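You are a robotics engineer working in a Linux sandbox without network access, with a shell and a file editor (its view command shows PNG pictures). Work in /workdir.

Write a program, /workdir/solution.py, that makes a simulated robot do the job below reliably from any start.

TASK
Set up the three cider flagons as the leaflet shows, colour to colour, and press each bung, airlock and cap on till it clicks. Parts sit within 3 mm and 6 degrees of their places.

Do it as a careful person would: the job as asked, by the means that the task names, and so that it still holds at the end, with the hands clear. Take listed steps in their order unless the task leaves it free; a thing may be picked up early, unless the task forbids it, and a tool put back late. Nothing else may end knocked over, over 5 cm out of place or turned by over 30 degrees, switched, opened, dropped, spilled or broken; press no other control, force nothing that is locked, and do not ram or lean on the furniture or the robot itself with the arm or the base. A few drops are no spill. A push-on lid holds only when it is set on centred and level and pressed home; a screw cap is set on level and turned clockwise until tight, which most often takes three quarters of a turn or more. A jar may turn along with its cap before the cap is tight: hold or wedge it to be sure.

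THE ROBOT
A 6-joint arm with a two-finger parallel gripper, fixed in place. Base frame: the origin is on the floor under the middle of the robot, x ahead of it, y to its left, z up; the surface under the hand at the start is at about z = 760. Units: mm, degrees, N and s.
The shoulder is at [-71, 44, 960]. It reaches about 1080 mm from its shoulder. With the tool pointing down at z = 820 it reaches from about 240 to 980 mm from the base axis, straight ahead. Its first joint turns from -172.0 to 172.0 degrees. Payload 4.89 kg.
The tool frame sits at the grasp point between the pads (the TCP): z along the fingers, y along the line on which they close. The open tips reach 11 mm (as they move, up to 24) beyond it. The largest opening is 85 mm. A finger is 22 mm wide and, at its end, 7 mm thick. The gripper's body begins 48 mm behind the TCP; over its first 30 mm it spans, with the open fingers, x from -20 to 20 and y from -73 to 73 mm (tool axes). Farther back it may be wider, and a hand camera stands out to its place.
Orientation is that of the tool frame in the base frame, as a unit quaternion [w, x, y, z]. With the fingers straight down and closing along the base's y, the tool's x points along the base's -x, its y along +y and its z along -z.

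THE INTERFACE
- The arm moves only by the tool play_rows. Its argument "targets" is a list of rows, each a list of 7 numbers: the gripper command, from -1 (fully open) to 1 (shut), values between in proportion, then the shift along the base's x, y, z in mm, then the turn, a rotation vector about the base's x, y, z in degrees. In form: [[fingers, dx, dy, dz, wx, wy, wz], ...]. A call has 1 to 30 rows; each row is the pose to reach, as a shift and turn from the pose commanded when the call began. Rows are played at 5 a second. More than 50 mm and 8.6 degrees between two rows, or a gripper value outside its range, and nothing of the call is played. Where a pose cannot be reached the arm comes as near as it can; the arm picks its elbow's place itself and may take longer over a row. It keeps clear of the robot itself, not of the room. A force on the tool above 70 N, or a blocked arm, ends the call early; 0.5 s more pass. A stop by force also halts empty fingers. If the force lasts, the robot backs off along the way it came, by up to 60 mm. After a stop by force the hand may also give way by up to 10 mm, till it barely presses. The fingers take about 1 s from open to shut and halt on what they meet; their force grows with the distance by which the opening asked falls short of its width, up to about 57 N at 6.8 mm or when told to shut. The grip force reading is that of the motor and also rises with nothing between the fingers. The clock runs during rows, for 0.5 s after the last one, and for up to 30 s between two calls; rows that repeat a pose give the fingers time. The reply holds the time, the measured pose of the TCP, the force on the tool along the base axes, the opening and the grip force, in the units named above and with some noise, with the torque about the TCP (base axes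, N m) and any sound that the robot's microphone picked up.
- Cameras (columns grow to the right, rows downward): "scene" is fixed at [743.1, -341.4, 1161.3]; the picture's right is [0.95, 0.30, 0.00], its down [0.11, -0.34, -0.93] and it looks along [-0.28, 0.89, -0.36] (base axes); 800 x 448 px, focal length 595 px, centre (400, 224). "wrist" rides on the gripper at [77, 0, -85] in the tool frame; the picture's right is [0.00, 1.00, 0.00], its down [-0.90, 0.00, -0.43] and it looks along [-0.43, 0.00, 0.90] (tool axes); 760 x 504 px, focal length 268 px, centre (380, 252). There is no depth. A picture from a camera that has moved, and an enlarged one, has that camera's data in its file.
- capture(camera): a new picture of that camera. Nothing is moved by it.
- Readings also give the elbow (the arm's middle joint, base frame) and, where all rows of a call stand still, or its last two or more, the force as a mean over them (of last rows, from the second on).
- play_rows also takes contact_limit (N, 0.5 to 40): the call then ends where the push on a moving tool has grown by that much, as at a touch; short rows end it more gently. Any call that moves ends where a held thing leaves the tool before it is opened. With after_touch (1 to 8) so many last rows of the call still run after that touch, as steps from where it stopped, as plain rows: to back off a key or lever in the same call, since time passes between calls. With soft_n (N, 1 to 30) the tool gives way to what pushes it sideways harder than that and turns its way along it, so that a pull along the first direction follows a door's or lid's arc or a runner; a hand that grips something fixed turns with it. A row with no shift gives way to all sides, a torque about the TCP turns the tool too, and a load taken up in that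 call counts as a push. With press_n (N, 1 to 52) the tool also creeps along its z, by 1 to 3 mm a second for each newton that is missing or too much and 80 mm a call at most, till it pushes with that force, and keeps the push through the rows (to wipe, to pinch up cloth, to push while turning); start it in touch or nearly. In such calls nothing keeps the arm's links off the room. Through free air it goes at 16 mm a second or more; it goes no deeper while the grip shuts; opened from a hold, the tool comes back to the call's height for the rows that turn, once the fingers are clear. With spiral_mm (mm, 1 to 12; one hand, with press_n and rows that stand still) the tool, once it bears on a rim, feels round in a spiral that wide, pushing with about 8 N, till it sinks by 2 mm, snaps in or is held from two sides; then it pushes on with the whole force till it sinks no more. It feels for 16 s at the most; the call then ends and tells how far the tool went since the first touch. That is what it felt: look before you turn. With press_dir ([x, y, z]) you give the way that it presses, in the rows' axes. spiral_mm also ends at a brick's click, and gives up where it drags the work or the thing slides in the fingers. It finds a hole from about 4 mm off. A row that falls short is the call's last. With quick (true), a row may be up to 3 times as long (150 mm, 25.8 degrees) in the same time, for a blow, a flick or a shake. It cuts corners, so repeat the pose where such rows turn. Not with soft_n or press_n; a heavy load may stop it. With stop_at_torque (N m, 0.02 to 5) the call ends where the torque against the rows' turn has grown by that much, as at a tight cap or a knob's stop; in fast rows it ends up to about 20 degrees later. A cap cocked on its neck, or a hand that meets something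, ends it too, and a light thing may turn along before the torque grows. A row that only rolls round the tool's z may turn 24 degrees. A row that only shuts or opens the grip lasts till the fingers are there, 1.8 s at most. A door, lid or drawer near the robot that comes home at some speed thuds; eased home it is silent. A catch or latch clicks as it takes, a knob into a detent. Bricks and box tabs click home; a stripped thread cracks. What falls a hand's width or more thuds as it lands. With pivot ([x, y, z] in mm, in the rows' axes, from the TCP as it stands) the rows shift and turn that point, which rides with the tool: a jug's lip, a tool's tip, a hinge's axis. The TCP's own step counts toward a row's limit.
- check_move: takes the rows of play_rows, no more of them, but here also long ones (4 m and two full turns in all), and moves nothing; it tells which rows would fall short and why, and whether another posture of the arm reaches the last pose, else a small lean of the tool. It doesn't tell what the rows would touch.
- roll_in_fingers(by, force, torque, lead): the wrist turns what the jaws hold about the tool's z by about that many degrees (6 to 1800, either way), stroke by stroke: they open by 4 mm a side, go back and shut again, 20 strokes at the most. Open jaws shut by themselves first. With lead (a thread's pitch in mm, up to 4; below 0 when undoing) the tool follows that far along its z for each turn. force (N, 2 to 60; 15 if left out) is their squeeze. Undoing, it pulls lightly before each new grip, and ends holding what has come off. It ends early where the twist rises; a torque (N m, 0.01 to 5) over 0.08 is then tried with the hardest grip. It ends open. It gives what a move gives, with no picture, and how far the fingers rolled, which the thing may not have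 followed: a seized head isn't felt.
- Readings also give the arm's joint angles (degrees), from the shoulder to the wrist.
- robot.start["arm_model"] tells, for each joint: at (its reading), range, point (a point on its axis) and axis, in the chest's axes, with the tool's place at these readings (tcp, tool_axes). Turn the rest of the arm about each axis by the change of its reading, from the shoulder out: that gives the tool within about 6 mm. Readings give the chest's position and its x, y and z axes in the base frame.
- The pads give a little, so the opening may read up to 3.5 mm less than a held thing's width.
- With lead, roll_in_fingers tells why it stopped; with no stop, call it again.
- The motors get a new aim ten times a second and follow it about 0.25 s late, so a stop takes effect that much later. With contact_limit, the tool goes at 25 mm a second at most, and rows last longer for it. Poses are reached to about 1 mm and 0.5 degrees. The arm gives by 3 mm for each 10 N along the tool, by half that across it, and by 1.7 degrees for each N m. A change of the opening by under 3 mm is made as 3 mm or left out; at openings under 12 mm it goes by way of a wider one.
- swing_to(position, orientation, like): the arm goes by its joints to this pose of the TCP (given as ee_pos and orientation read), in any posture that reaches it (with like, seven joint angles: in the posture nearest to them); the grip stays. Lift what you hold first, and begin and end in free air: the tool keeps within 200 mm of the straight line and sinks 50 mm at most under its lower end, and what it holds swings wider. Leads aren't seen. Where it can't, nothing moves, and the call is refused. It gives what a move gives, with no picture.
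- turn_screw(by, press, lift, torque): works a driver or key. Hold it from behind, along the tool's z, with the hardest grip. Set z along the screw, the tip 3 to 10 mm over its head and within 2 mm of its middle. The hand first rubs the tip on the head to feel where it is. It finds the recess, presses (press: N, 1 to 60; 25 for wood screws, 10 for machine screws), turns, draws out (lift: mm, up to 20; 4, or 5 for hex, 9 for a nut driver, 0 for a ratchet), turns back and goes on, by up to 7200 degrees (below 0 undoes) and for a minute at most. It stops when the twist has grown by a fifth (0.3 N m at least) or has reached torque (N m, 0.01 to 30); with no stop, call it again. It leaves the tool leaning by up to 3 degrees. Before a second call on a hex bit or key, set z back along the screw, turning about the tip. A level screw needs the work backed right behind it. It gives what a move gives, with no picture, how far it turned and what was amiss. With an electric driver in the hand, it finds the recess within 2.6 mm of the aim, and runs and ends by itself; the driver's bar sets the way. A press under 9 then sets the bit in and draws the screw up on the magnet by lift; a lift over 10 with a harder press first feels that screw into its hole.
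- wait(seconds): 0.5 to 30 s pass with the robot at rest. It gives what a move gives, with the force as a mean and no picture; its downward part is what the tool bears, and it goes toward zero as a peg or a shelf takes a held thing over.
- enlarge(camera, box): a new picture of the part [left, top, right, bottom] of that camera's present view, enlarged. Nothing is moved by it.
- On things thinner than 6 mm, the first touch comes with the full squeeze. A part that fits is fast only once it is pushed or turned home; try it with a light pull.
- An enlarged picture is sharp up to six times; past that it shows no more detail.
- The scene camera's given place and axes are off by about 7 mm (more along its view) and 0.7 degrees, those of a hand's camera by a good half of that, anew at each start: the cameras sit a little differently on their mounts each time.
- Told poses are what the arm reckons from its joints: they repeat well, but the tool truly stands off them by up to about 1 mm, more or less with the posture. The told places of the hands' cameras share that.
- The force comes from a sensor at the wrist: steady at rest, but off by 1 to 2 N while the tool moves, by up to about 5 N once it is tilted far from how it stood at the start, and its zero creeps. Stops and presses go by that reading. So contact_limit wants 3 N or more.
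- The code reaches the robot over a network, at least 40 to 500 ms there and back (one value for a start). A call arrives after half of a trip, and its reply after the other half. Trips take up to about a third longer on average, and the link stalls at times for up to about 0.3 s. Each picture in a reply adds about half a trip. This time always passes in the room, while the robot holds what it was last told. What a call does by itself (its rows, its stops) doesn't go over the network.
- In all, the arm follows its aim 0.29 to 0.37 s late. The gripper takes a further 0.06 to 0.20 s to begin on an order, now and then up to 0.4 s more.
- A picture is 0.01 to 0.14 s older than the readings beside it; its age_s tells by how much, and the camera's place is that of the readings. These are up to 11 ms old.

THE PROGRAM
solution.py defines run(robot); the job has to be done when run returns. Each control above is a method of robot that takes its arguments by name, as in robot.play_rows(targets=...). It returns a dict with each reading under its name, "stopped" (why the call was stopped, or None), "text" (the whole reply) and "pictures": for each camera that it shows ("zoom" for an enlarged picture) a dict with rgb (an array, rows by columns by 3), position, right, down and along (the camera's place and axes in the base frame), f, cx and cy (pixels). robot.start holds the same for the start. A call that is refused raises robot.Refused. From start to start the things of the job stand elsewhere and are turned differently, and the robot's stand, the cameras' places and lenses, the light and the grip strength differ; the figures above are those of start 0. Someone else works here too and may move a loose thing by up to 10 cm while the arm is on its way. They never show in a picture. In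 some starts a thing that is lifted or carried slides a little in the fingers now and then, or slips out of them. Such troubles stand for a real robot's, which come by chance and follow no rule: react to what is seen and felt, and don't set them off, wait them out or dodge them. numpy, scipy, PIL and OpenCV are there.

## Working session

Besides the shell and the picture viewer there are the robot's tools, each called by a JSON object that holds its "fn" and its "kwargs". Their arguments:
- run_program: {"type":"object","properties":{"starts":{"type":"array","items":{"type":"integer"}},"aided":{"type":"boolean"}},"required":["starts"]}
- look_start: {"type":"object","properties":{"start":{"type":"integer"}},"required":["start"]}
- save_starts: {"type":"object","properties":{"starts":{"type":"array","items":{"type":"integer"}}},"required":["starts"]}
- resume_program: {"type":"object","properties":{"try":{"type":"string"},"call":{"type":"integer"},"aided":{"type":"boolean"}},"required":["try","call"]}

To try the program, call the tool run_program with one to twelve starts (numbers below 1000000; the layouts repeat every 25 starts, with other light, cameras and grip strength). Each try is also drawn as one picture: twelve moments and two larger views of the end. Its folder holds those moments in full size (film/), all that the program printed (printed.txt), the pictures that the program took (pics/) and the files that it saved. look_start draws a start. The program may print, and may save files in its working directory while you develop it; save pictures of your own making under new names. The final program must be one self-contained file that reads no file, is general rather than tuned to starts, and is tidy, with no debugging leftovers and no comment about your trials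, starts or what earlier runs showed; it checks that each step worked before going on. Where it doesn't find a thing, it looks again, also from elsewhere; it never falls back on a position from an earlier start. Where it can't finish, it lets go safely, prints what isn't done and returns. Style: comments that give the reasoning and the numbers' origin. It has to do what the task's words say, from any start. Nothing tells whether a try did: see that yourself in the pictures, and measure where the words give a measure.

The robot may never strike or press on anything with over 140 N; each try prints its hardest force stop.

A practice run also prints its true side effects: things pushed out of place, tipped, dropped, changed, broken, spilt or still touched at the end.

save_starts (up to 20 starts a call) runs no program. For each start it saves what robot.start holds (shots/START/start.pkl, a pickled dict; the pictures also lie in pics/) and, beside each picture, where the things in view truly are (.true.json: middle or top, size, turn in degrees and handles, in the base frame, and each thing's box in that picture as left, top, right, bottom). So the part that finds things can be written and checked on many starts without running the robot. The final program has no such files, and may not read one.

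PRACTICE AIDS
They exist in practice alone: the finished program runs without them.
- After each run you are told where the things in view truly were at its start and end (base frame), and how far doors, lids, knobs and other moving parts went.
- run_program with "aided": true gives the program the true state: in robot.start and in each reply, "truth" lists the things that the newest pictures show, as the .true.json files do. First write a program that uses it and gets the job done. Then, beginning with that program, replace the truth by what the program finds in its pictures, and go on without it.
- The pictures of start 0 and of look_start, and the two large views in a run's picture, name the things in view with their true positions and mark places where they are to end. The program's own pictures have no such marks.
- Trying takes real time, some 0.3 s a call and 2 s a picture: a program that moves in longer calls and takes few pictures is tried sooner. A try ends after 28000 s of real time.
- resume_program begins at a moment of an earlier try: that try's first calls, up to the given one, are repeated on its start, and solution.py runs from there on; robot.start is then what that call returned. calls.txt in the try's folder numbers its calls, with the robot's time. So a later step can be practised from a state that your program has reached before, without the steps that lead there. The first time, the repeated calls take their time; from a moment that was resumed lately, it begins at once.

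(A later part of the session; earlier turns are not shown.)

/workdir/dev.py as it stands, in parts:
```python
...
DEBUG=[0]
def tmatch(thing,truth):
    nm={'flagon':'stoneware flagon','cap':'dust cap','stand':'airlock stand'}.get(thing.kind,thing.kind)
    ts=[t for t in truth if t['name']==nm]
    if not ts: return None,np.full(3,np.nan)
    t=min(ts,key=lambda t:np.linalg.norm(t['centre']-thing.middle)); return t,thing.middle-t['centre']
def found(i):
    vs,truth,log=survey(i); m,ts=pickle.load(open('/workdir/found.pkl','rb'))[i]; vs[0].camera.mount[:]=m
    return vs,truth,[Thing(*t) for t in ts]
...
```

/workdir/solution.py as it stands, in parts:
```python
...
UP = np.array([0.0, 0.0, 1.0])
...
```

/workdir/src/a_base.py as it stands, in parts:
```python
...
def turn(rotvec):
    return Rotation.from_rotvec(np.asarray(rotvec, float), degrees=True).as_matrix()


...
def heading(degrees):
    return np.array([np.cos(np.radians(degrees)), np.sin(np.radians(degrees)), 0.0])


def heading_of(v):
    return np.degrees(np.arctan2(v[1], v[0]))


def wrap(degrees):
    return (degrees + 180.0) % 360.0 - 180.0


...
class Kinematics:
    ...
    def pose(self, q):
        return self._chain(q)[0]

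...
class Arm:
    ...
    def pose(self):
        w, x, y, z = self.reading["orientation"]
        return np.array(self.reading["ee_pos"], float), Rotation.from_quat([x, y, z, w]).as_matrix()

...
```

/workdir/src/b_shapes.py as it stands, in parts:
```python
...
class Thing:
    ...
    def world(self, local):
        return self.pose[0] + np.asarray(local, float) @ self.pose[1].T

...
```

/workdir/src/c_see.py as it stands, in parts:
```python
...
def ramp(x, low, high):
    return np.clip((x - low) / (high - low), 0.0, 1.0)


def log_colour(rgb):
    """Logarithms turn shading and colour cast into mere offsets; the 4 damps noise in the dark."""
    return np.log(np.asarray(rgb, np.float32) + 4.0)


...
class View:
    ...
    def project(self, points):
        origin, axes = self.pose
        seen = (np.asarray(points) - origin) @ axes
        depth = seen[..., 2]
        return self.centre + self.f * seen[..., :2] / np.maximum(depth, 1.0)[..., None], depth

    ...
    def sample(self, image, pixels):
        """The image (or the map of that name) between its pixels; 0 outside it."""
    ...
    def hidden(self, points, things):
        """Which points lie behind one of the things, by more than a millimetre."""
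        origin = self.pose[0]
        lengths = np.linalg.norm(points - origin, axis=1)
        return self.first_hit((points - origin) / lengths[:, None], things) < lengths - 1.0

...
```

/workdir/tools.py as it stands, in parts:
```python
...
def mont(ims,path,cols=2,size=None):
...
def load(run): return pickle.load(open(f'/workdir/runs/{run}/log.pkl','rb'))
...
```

```bash
cd /workdir; python -c "
from tools import *
import glob
ims=[np.array(Image.open(f).convert('RGB')) for f in ['runs/004_start0/pics/002_zoom.png','runs/004_start0/pics/003_zoom.png','runs/006_start0/pics/008_wrist.png','runs/006_start0/pics/014_wrist.png']]
mont(ims,'v/a.png',2,1)
"; ls runs/007_start0/pics; tail -12 runs/007_start0/printed.txt | cut -c1-220
```

```text
075_zoom.json
075_zoom.png
076_scene.json
076_scene.png
080_wrist.json
080_wrist.png
082_zoom.json
082_zoom.png
088_zoom.json
088_zoom.png
089_wrist.json
089_wrist.png
091_zoom.json
091_zoom.png
096_zoom.json
096_zoom.png
097_zoom.json
097_zoom.png
098_scene.json
098_scene.png
099_wrist.json
099_wrist.png
116_zoom.json
116_zoom.png
117_zoom.json
117_zoom.png
118_scene.json
118_scene.png
119_wrist.json
119_wrist.png
122_scene.json
122_scene.png
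123_wrist.json
123_wrist.png
125_zoom.json
125_zoom.png
126_scene.json
126_scene.png
127_wrist.json
127_wrist.png
129_wrist.json
129_wrist.png
143_zoom.json
143_zoom.png
144_scene.json
144_scene.png
145_wrist.json
145_wrist.png
148_zoom.json
148_zoom.png
154_zoom.json
154_zoom.png
157_zoom.json
157_zoom.png
158_zoom.json
158_zoom.png
183_zoom.json
183_zoom.png
184_scene.json
184_scene.png
185_wrist.json
185_wrist.png
cap t 165.4 p [506.2, 565.5, 959.6] cmd [506.  565.4 956. ] F [-0.5, 0.2, 8.0] gap 39.4 26.7 stop None []
cap t 166.8 p [506.6, 565.3, 959.5] cmd [506.  565.4 954. ] F [-1.2, 0.9, 12.0] gap 39.4 27.2 stop None []
cap t 168.1 p [506.5, 565.5, 959.4] cmd [506.  565.4 952. ] F [-0.4, 0.0, 15.5] gap 39.4 27.0 stop None []
cap t 169.5 p [506.5, 565.9, 958.5] cmd [506.  565.4 950. ] F [-0.4, -0.4, 16.9] gap 39.4 27.7 stop None []
cap t 170.9 p [506.5, 565.6, 956.8] cmd [506.  565.4 948. ] F [-0.7, 1.1, 18.1] gap 39.4 26.7 stop None []
cap t 172.3 p [506.6, 565.7, 955.7] cmd [506.  565.4 946. ] F [-0.5, 0.0, 19.6] gap 39.4 26.3 stop None []
cap t 173.6 p [506.6, 565.4, 954.3] cmd [506.  565.4 944. ] F [-1.0, 0.8, 20.7] gap 39.1 26.5 stop None []
cap t 175.0 p [506.6, 565.8, 952.2] cmd [506.  565.4 942. ] F [-0.9, -0.1, 20.7] gap 39.1 25.6 stop None []
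cap t 176.4 p [506.7, 565.6, 950.9] cmd [506.  565.4 940. ] F [-1.1, 0.5, 21.0] gap 39.1 24.4 stop None []
cap t 177.7 p [506.7, 566.1, 948.0] cmd [506.  565.4 938. ] F [-0.7, -0.6, 21.2] gap 39.1 23.6 stop None []
cap t 179.1 p [506.7, 565.9, 946.2] cmd [506.  565.4 936. ] F [-1.2, 0.8, 20.9] gap 39.1 23.9 stop None []
   truth dust cap [507.0, 566.0, 941.0] 57.0 0 [934.0, 947.0]
```

View /workdir/v/a.png

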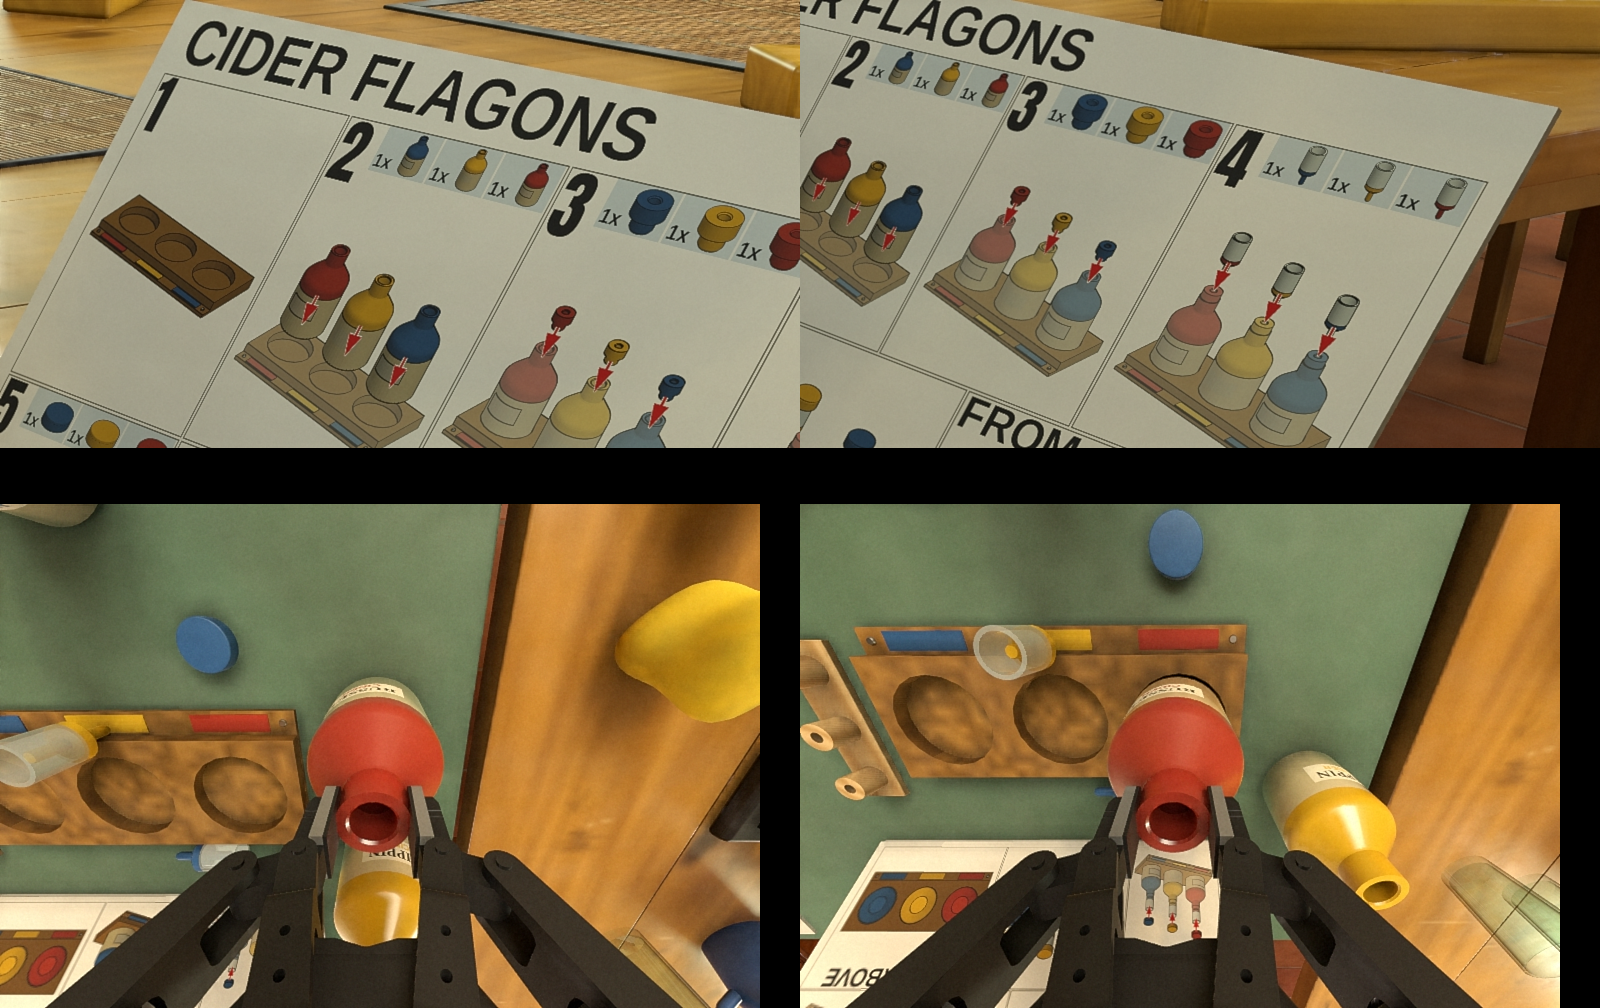

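```bash
cd /workdir; python -c "
from tools import *
import glob
ims=[np.array(Image.open('runs/004_start0/pics/%03d_zoom.png'%i).convert('RGB')) for i in range(1,10)]
mont(ims,'v/a.png',3,.66)
a=ims[2][150:448,100:750]; b=ims[1][130:448,220:560]
mont([cv2.resize(a,None,fx=2.2,fy=2.2,interpolation=cv2.INTER_CUBIC),cv2.resize(b,None,fx=2.2,fy=2.2,interpolation=cv2.INTER_CUBIC)],'v/b.png',1,1)
"
```

```text
(no output)
```

View /workdir/v/a.png

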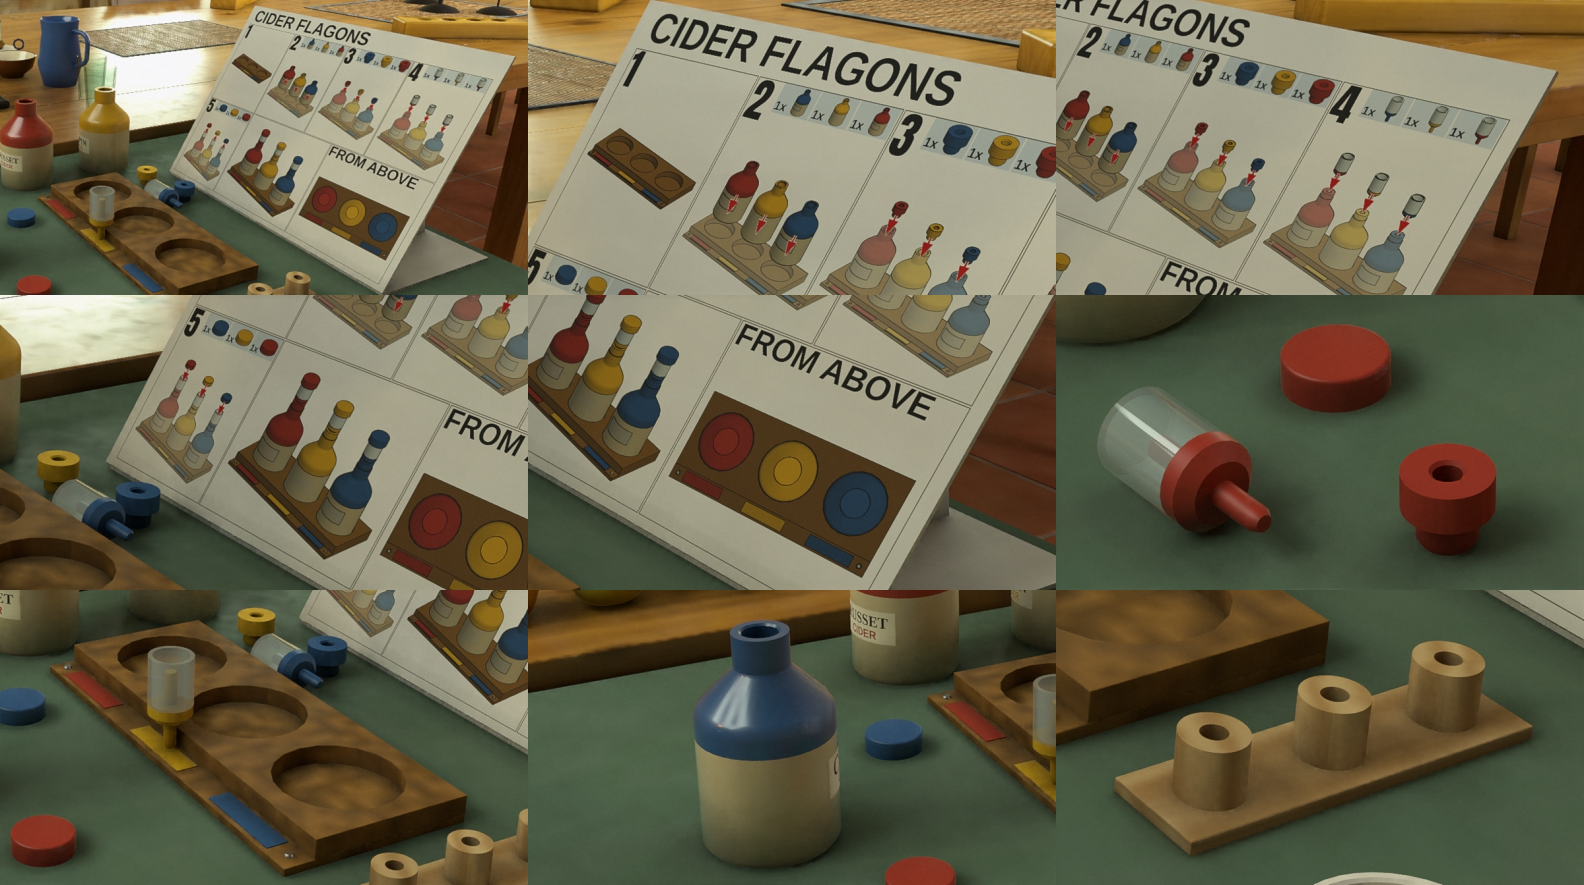

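View /workdir/v/b.png

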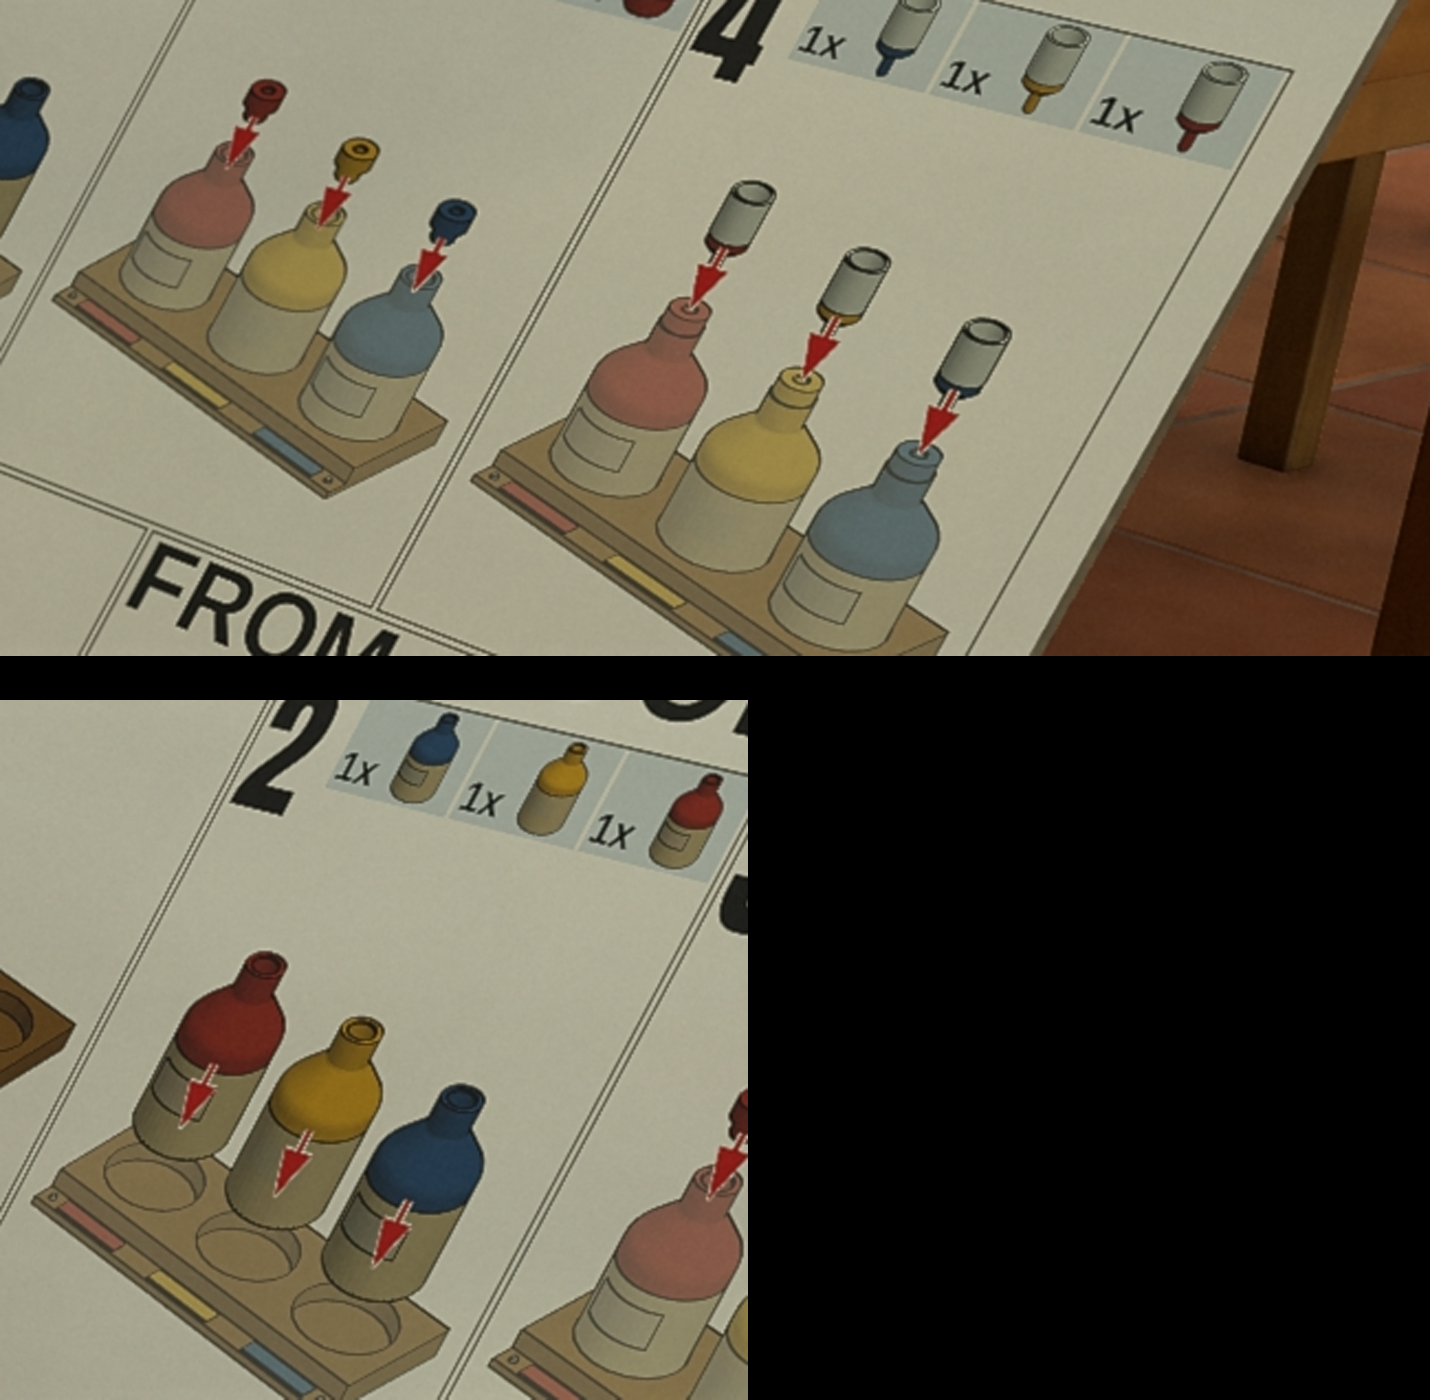

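```bash
cd /workdir; cat > m5.py <<'E'
from dev import *
from PIL import Image
a=np.array(Image.open('runs/004_start0/pics/003_zoom.png').convert('RGB'))[280:420,320:510].astype(np.float32)
b=np.array(Image.open('runs/004_start0/pics/004_zoom.png').convert('RGB'))[110:390,340:620].astype(np.float32)
def st(a,z):
    a=cv2.resize(cv2.GaussianBlur(a,(0,0),.6),None,fx=z,fy=z,interpolation=cv2.INTER_CUBIC); return np.uint8(np.clip((a-60)*2.6,0,255))
ims=[st(a,4),st(b,2)]
out=[]
for i in (1,2,3,4,5,6,7,9):
    vs,truth,ts=found(i); lf=[t for t in ts if t.kind=='leaflet'][0]
    u,v=np.meshgrid(np.linspace(-210,210,760),np.linspace(1,0,540))
    P=lf.world(np.stack([u,152*v,6+259*v],-1).reshape(-1,3)).reshape(540,760,3)
    best=max(vs,key=lambda w:w.sample('clear',w.project(P[::20,::20])[0]).mean()*cv2.contourArea(np.float32(w.project(P[[0,0,-1,-1],[0,-1,-1,0]])[0]))**.5)
    out.append(best.sample(best.rgb,best.project(P)[0]))
mont(ims+out[:2],'v/a.png',2,1)
E
python m5.py
```

```text
(no output)
```

View /workdir/v/a.png

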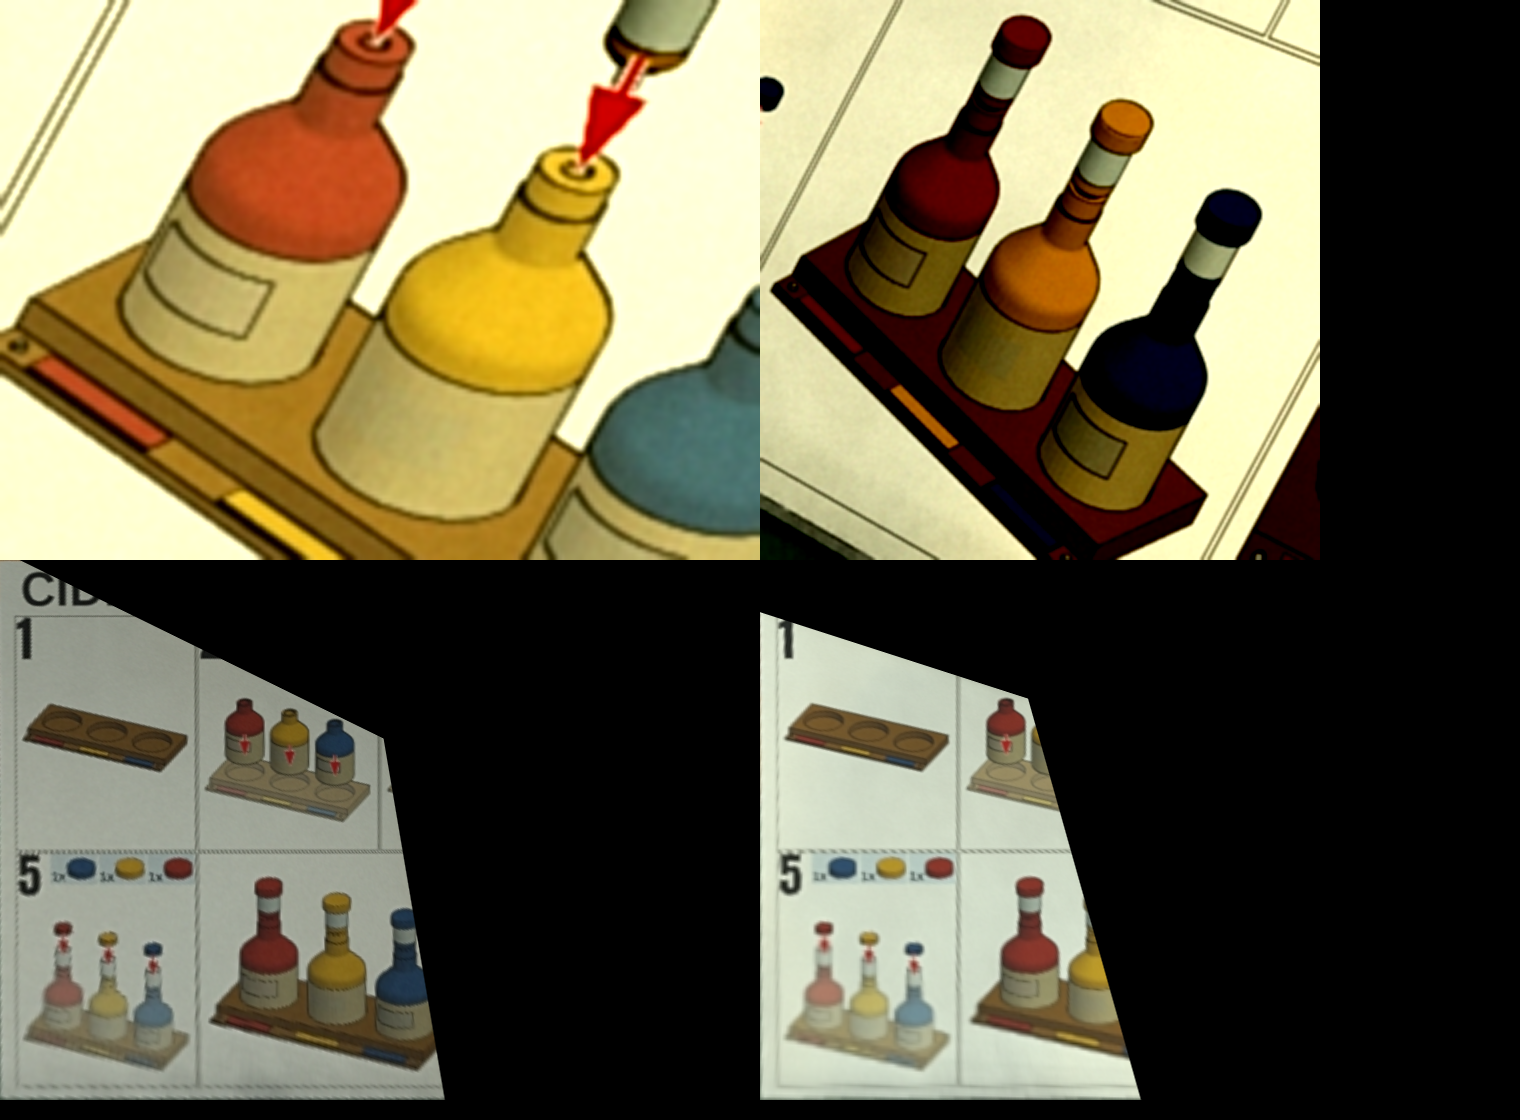

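```bash
cd /workdir
cat > m6.py <<'E'
from dev import *
acc={c:[0,0] for c in COLOURS}; ex=[]
A=np.arange(-180,180,1.); S=np.arange(80,0,-1.)
for i in range(25):
    vs,truth,ts=found(i)
    for f in [t for t in ts if t.kind=='flagon']:
        t,e=tmatch(f,truth); h=t['yaw']-90
        N=np.array([heading(h+a) for a in A]); P=f.pose[0]+42*N[None]+S[:,None,None]*UP
        for v in vs:
            uv,d=v.project(P); to=v.pose[0]-P; to/=np.linalg.norm(to,axis=2,keepdims=True)
            w=np.clip((to*N).sum(2)-.3,0,1)*v.sample('clear',uv)
            L=log_colour(v.sample(v.rgb,uv)); ref=np.median(np.r_[L[10:16],L[62:72]],0)
            acc[f.colour][0]=acc[f.colour][0]+w[...,None]*(L-ref); acc[f.colour][1]=acc[f.colour][1]+w
            if w[40,180]>.25: ex.append(np.uint8(v.sample(v.rgb,uv)*(w>0)[...,None])[:,90:270])
ims=[]
for c in COLOURS:
    m=acc[c][0]/(acc[c][1][...,None]+1e-3); ims.append(cv2.resize(np.uint8(np.clip(128+m*300,0,255)),None,fx=4,fy=4,interpolation=cv2.INTER_NEAREST))
    print(c,'cols',(m[22:52,120:240:3,2]-m[22:52,120:240:3,0]).mean(0)); print('rows',(m[::2,150:210,2]-m[::2,150:210,0]).mean(1))
mont(ex[:16],'v/b.png',4,2); from PIL import Image
mont(ims+[np.array(Image.open('v/b.png'))[:320]],'v/a.png',1,.8)
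E
python m6.py; python -c "
from tools import *
for p in load('006_start0')[:8]: print(p['cam'],p['rgb'].shape,p['f'],p['cx'],p['cy'],[k for k in p])
import pickle; s=pickle.load(open('shots/0/start.pkl','rb')); print(s['arm_model']['range'])"; df -h /workdir | tail -1
```

```text
red cols [-0.15 -0.14 -0.15 -0.16 -0.17 -0.16 -0.14 -0.1  -0.08 -0.08 -0.08 -0.07 -0.06 -0.05 -0.08 -0.06 -0.06 -0.07 -0.08 -0.07 -0.06 -0.08 -0.07 -0.05 -0.08 -0.07 -0.05 -0.03 -0.01 -0.05 -0.02 -0.02 -0.02 -0.04 -0.12 -0.15
 -0.14 -0.15 -0.15 -0.16]
rows [-0.98 -0.96 -0.89 -0.63 -0.33 -0.2  -0.17 -0.16 -0.15 -0.13 -0.08 -0.04 -0.03 -0.05 -0.06 -0.06 -0.05 -0.03 -0.04 -0.08 -0.11 -0.09 -0.06 -0.05 -0.06 -0.07 -0.07 -0.06 -0.05 -0.04 -0.03 -0.01 -0.    0.01  0.03  0.04
  0.07  0.1   0.14  0.17]
yellow cols [-0.06 -0.06 -0.06 -0.07 -0.07 -0.06 -0.03  0.02  0.03  0.03 -0.02  0.01 -0.   -0.   -0.05 -0.02 -0.03 -0.08 -0.05 -0.05 -0.05 -0.08 -0.04 -0.03 -0.03 -0.05 -0.01  0.03  0.04  0.05  0.05  0.07  0.09  0.06  0.01 -0.04
 -0.05 -0.04 -0.05 -0.04]
rows [-1.25 -1.15 -0.97 -0.69 -0.4  -0.23 -0.15 -0.11 -0.09 -0.06 -0.01  0.03  0.02 -0.01 -0.02 -0.   -0.    0.   -0.02 -0.06 -0.07 -0.06 -0.03 -0.02 -0.04 -0.05 -0.05 -0.04 -0.03 -0.03 -0.02 -0.01 -0.    0.01  0.02  0.04
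  0.06  0.1   0.14  0.18]
blue cols [-0.13 -0.14 -0.13 -0.13 -0.12 -0.13 -0.09 -0.03 -0.03 -0.04 -0.1  -0.04 -0.02 -0.    0.02  0.04 -0.03  0.06  0.04  0.05  0.09  0.07  0.07  0.06  0.04  0.09  0.08 -0.02  0.   -0.01 -0.08 -0.04 -0.05 -0.06 -0.12 -0.15
 -0.15 -0.15 -0.14 -0.15]
rows [ 0.9   0.84  0.67  0.39  0.17  0.05 -0.04 -0.08 -0.1  -0.08 -0.03  0.01 -0.02 -0.04 -0.04 -0.02 -0.01  0.03  0.08  0.1   0.1   0.09  0.08  0.05 -0.   -0.04 -0.05 -0.04 -0.04 -0.03 -0.02 -0.01 -0.    0.01  0.02  0.04
  0.07  0.1   0.13  0.17]
scene (448, 800, 3) 3375.3 618.3 567.1 ['position', 'right', 'down', 'along', 'f', 'cx', 'cy', 'age_s', 'rgb', 'tcp', 'R', 'gap', 'q', 'tag', 'cam', 'truth']
wrist (504, 760, 3) 267.6 380.0 252.0 ['position', 'right', 'down', 'along', 'f', 'cx', 'cy', 'age_s', 'rgb', 'tcp', 'R', 'gap', 'q', 'tag', 'cam', 'truth']
scene (448, 800, 3) 3212.6 243.5 167.3 ['position', 'right', 'down', 'along', 'f', 'cx', 'cy', 'age_s', 'rgb', 'tcp', 'R', 'gap', 'q', 'tag', 'cam', 'truth']
wrist (504, 760, 3) 267.6 380.0 252.0 ['position', 'right', 'down', 'along', 'f', 'cx', 'cy', 'age_s', 'rgb', 'tcp', 'R', 'gap', 'q', 'tag', 'cam', 'truth']
wrist (504, 760, 3) 267.6 380.0 252.0 ['position', 'right', 'down', 'along', 'f', 'cx', 'cy', 'age_s', 'rgb', 'tcp', 'R', 'gap', 'q', 'tag', 'cam', 'truth']
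wrist (504, 760, 3) 1362.3 377.5 280.0 ['position', 'right', 'down', 'along', 'f', 'cx', 'cy', 'age_s', 'rgb', 'tcp', 'R', 'gap', 'q', 'tag', 'cam', 'truth']
scene (448, 800, 3) 2222.0 400.0 -235.2 ['position', 'right', 'down', 'along', 'f', 'cx', 'cy', 'age_s', 'rgb', 'tcp', 'R', 'gap', 'q', 'tag', 'cam', 'truth']
wrist (504, 760, 3) 267.6 380.0 252.0 ['position', 'right', 'down', 'along', 'f', 'cx', 'cy', 'age_s', 'rgb', 'tcp', 'R', 'gap', 'q', 'tag', 'cam', 'truth']
[[-170.0, 170.0], [-95.0, 112.0], [0.0, 0.0], [2.0, 164.0], [-66.0, 273.0], [-170.0, 170.0], [-175.0, 175.0]]
/dev/vda        252G  2.1G   80G   3% /
```

View /workdir/v/a.png

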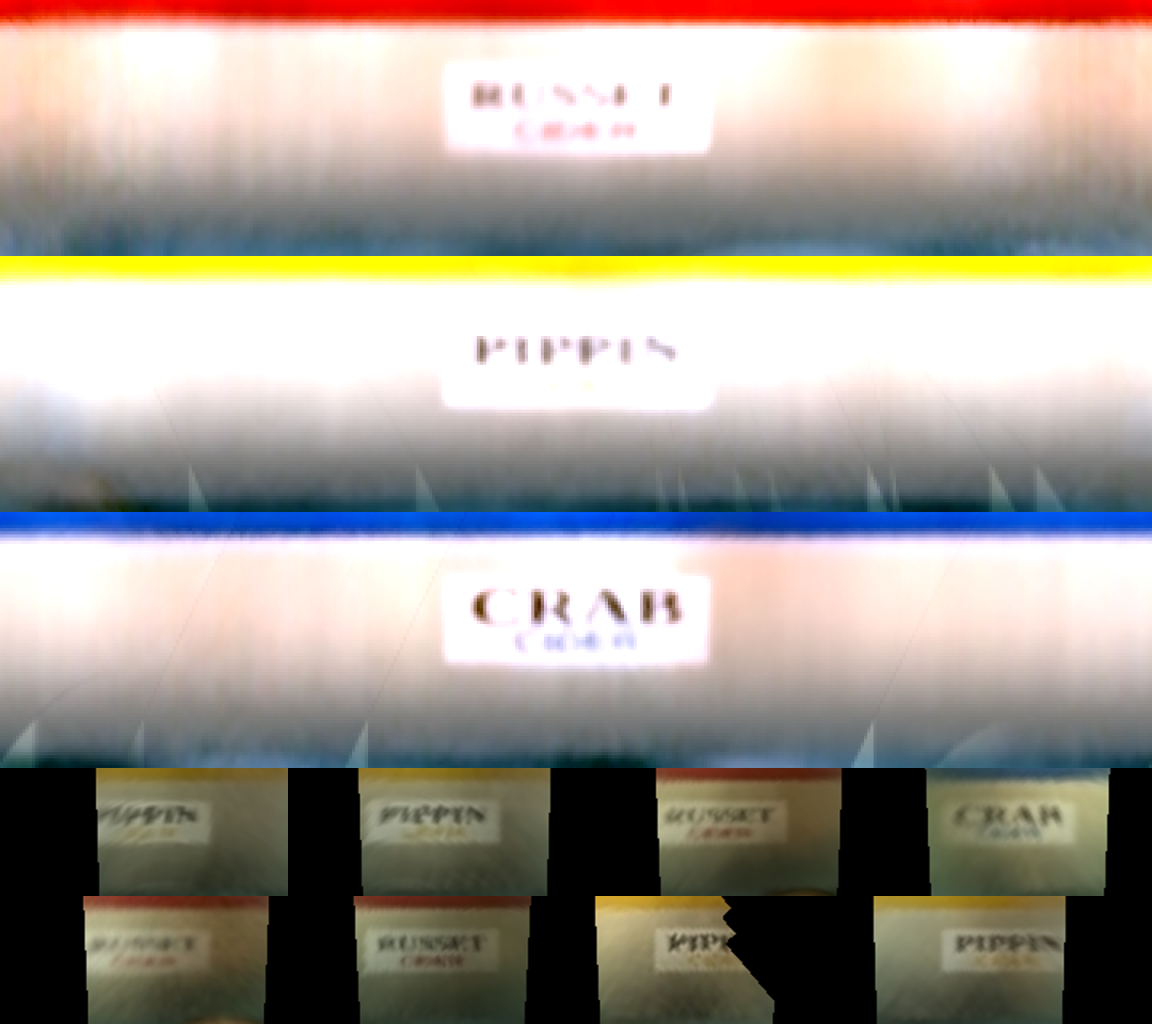

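```bash
cd /workdir; python - <<'E'
import re
p='src/d_find.py'; s=open(p).read()
s=re.sub(r"    if DEBUG:.*\n","",s)
s+='''

def read_label(flagon, views, others):
    """Turns the flagon's first axis to its label, a paler patch 84 degrees wide from 32 to 61 mm
    up. Where no view shows it, that is to the side least seen. Returns how surely, from 0 to 1,
    both its ends were seen."""
    outward = np.array([heading(a) for a in range(360)])
    heights = np.array([27, 29, 34, 36, 40, 45, 50, 57, 59, 64, 66], float)
    skin = flagon.world(RADIUS["flagon"] * outward + heights[:, None, None] * UP)
    inside, rising = np.zeros(360), np.zeros(360)
    for view in views:
        pixels, depth = view.project(skin)
        toward = view.pose[0] - skin[5]
        facing = np.sum(toward * (outward @ flagon.pose[1].T), axis=1) / np.linalg.norm(toward, axis=1)
        # Views count fully where they are square enough and finer than 1 mm to a pixel.
        weight = ramp(facing, 0.2, 0.55) * np.minimum(view.f / np.maximum(depth[5], 1.0), 1.0)
        weight *= view.sample("clear", pixels).min(axis=0) * ~view.hidden(skin[0], others)
        # Paper and glaze differ most in blue, by 0.15 to 0.3 in its logarithm.
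        blue = log_colour(view.sample(view.rgb, pixels))[..., 2]
        paler = np.minimum(blue[2:4].mean(axis=0) - blue[:2].mean(axis=0) + 0.03,
                           blue[7:9].mean(axis=0) - blue[9:].mean(axis=0) - 0.03)
        inside += weight * np.clip(paler / 0.1 - 0.5, -0.5, 1.0)
        step = ndimage.correlate1d(blue[2:9], [-0.5, -0.5, 0, 0.5, 0.5], mode="wrap")
        rising += weight * np.clip(np.median(step, axis=0) / 0.1, -2.0, 2.0)
    ends = np.roll(rising, 42), -np.roll(rising, -42)
    score = ndimage.uniform_filter1d(inside, 85, mode="wrap") + 0.1 * sum(ends)
    best = int(np.argmax(ndimage.gaussian_filter1d(score, 1.0, mode="wrap")))
    flagon.pose = flagon.pose[0], flagon.pose[1] @ turn(UP * best)
    return min(1.0, 2 * score[best], ends[0][best], ends[1][best])
'''
open(p,'w').write(s)
E
cat > t5.py <<'E'
from dev import *
out=[]
for i in range(25):
    vs,truth,ts=found(i); row=[]
    for f in [t for t in ts if t.kind=='flagon']:
        t,e=tmatch(f,truth); q=read_label(f,vs,[o for o in ts if o is not f])
        row.append('%5.0f/%.2f'%(wrap(heading_of(f.pose[1][:,0])-t['yaw']+90),q))
    out.append(' '.join(row))
for i in range(0,25,3): print(' | '.join(out[i:i+3]))
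E
python t5.py
```

```text
   -0/0.00    -1/0.00     0/0.67 |    -1/0.00    -0/0.30    43/0.00 |     0/0.43   -98/-0.00   -52/-0.00
   -0/0.44  -127/-0.00    -1/0.00 |    -1/0.74   -14/-0.00    28/0.00 |    -1/0.00   -36/-0.00    -0/-0.00
    0/-0.00     1/-0.00     1/0.48 |    55/-0.00   -77/0.00     0/-0.00 |    -1/0.24    46/0.00
   -0/1.00   -32/-0.00    -2/0.00 |    -1/0.00  -134/-0.00     1/-0.00 |    -2/0.00     1/0.10    41/0.00
    1/-0.00     1/0.27    -1/0.00 |    -1/0.00    43/0.00    38/-0.00 |    -2/0.00    -0/-0.00    -1/0.00
 -104/-0.00    -1/0.00    -0/-0.00 |    -1/0.00    -2/0.00   -94/-0.00 |    -2/0.00    -0/0.00     1/-0.00
   -1/0.00     1/-0.00     0/0.63 |     1/-0.00    30/-0.00   -48/-0.00 |   -90/-0.00    -1/0.99    77/0.00
   -1/0.00     1/-0.00     1/-0.00 |    -1/0.00    -0/-0.00    -0/0.00 |     0/-0.00     0/0.00   -77/-0.00
   -2/0.00     0/-0.00    -1/0.00
```

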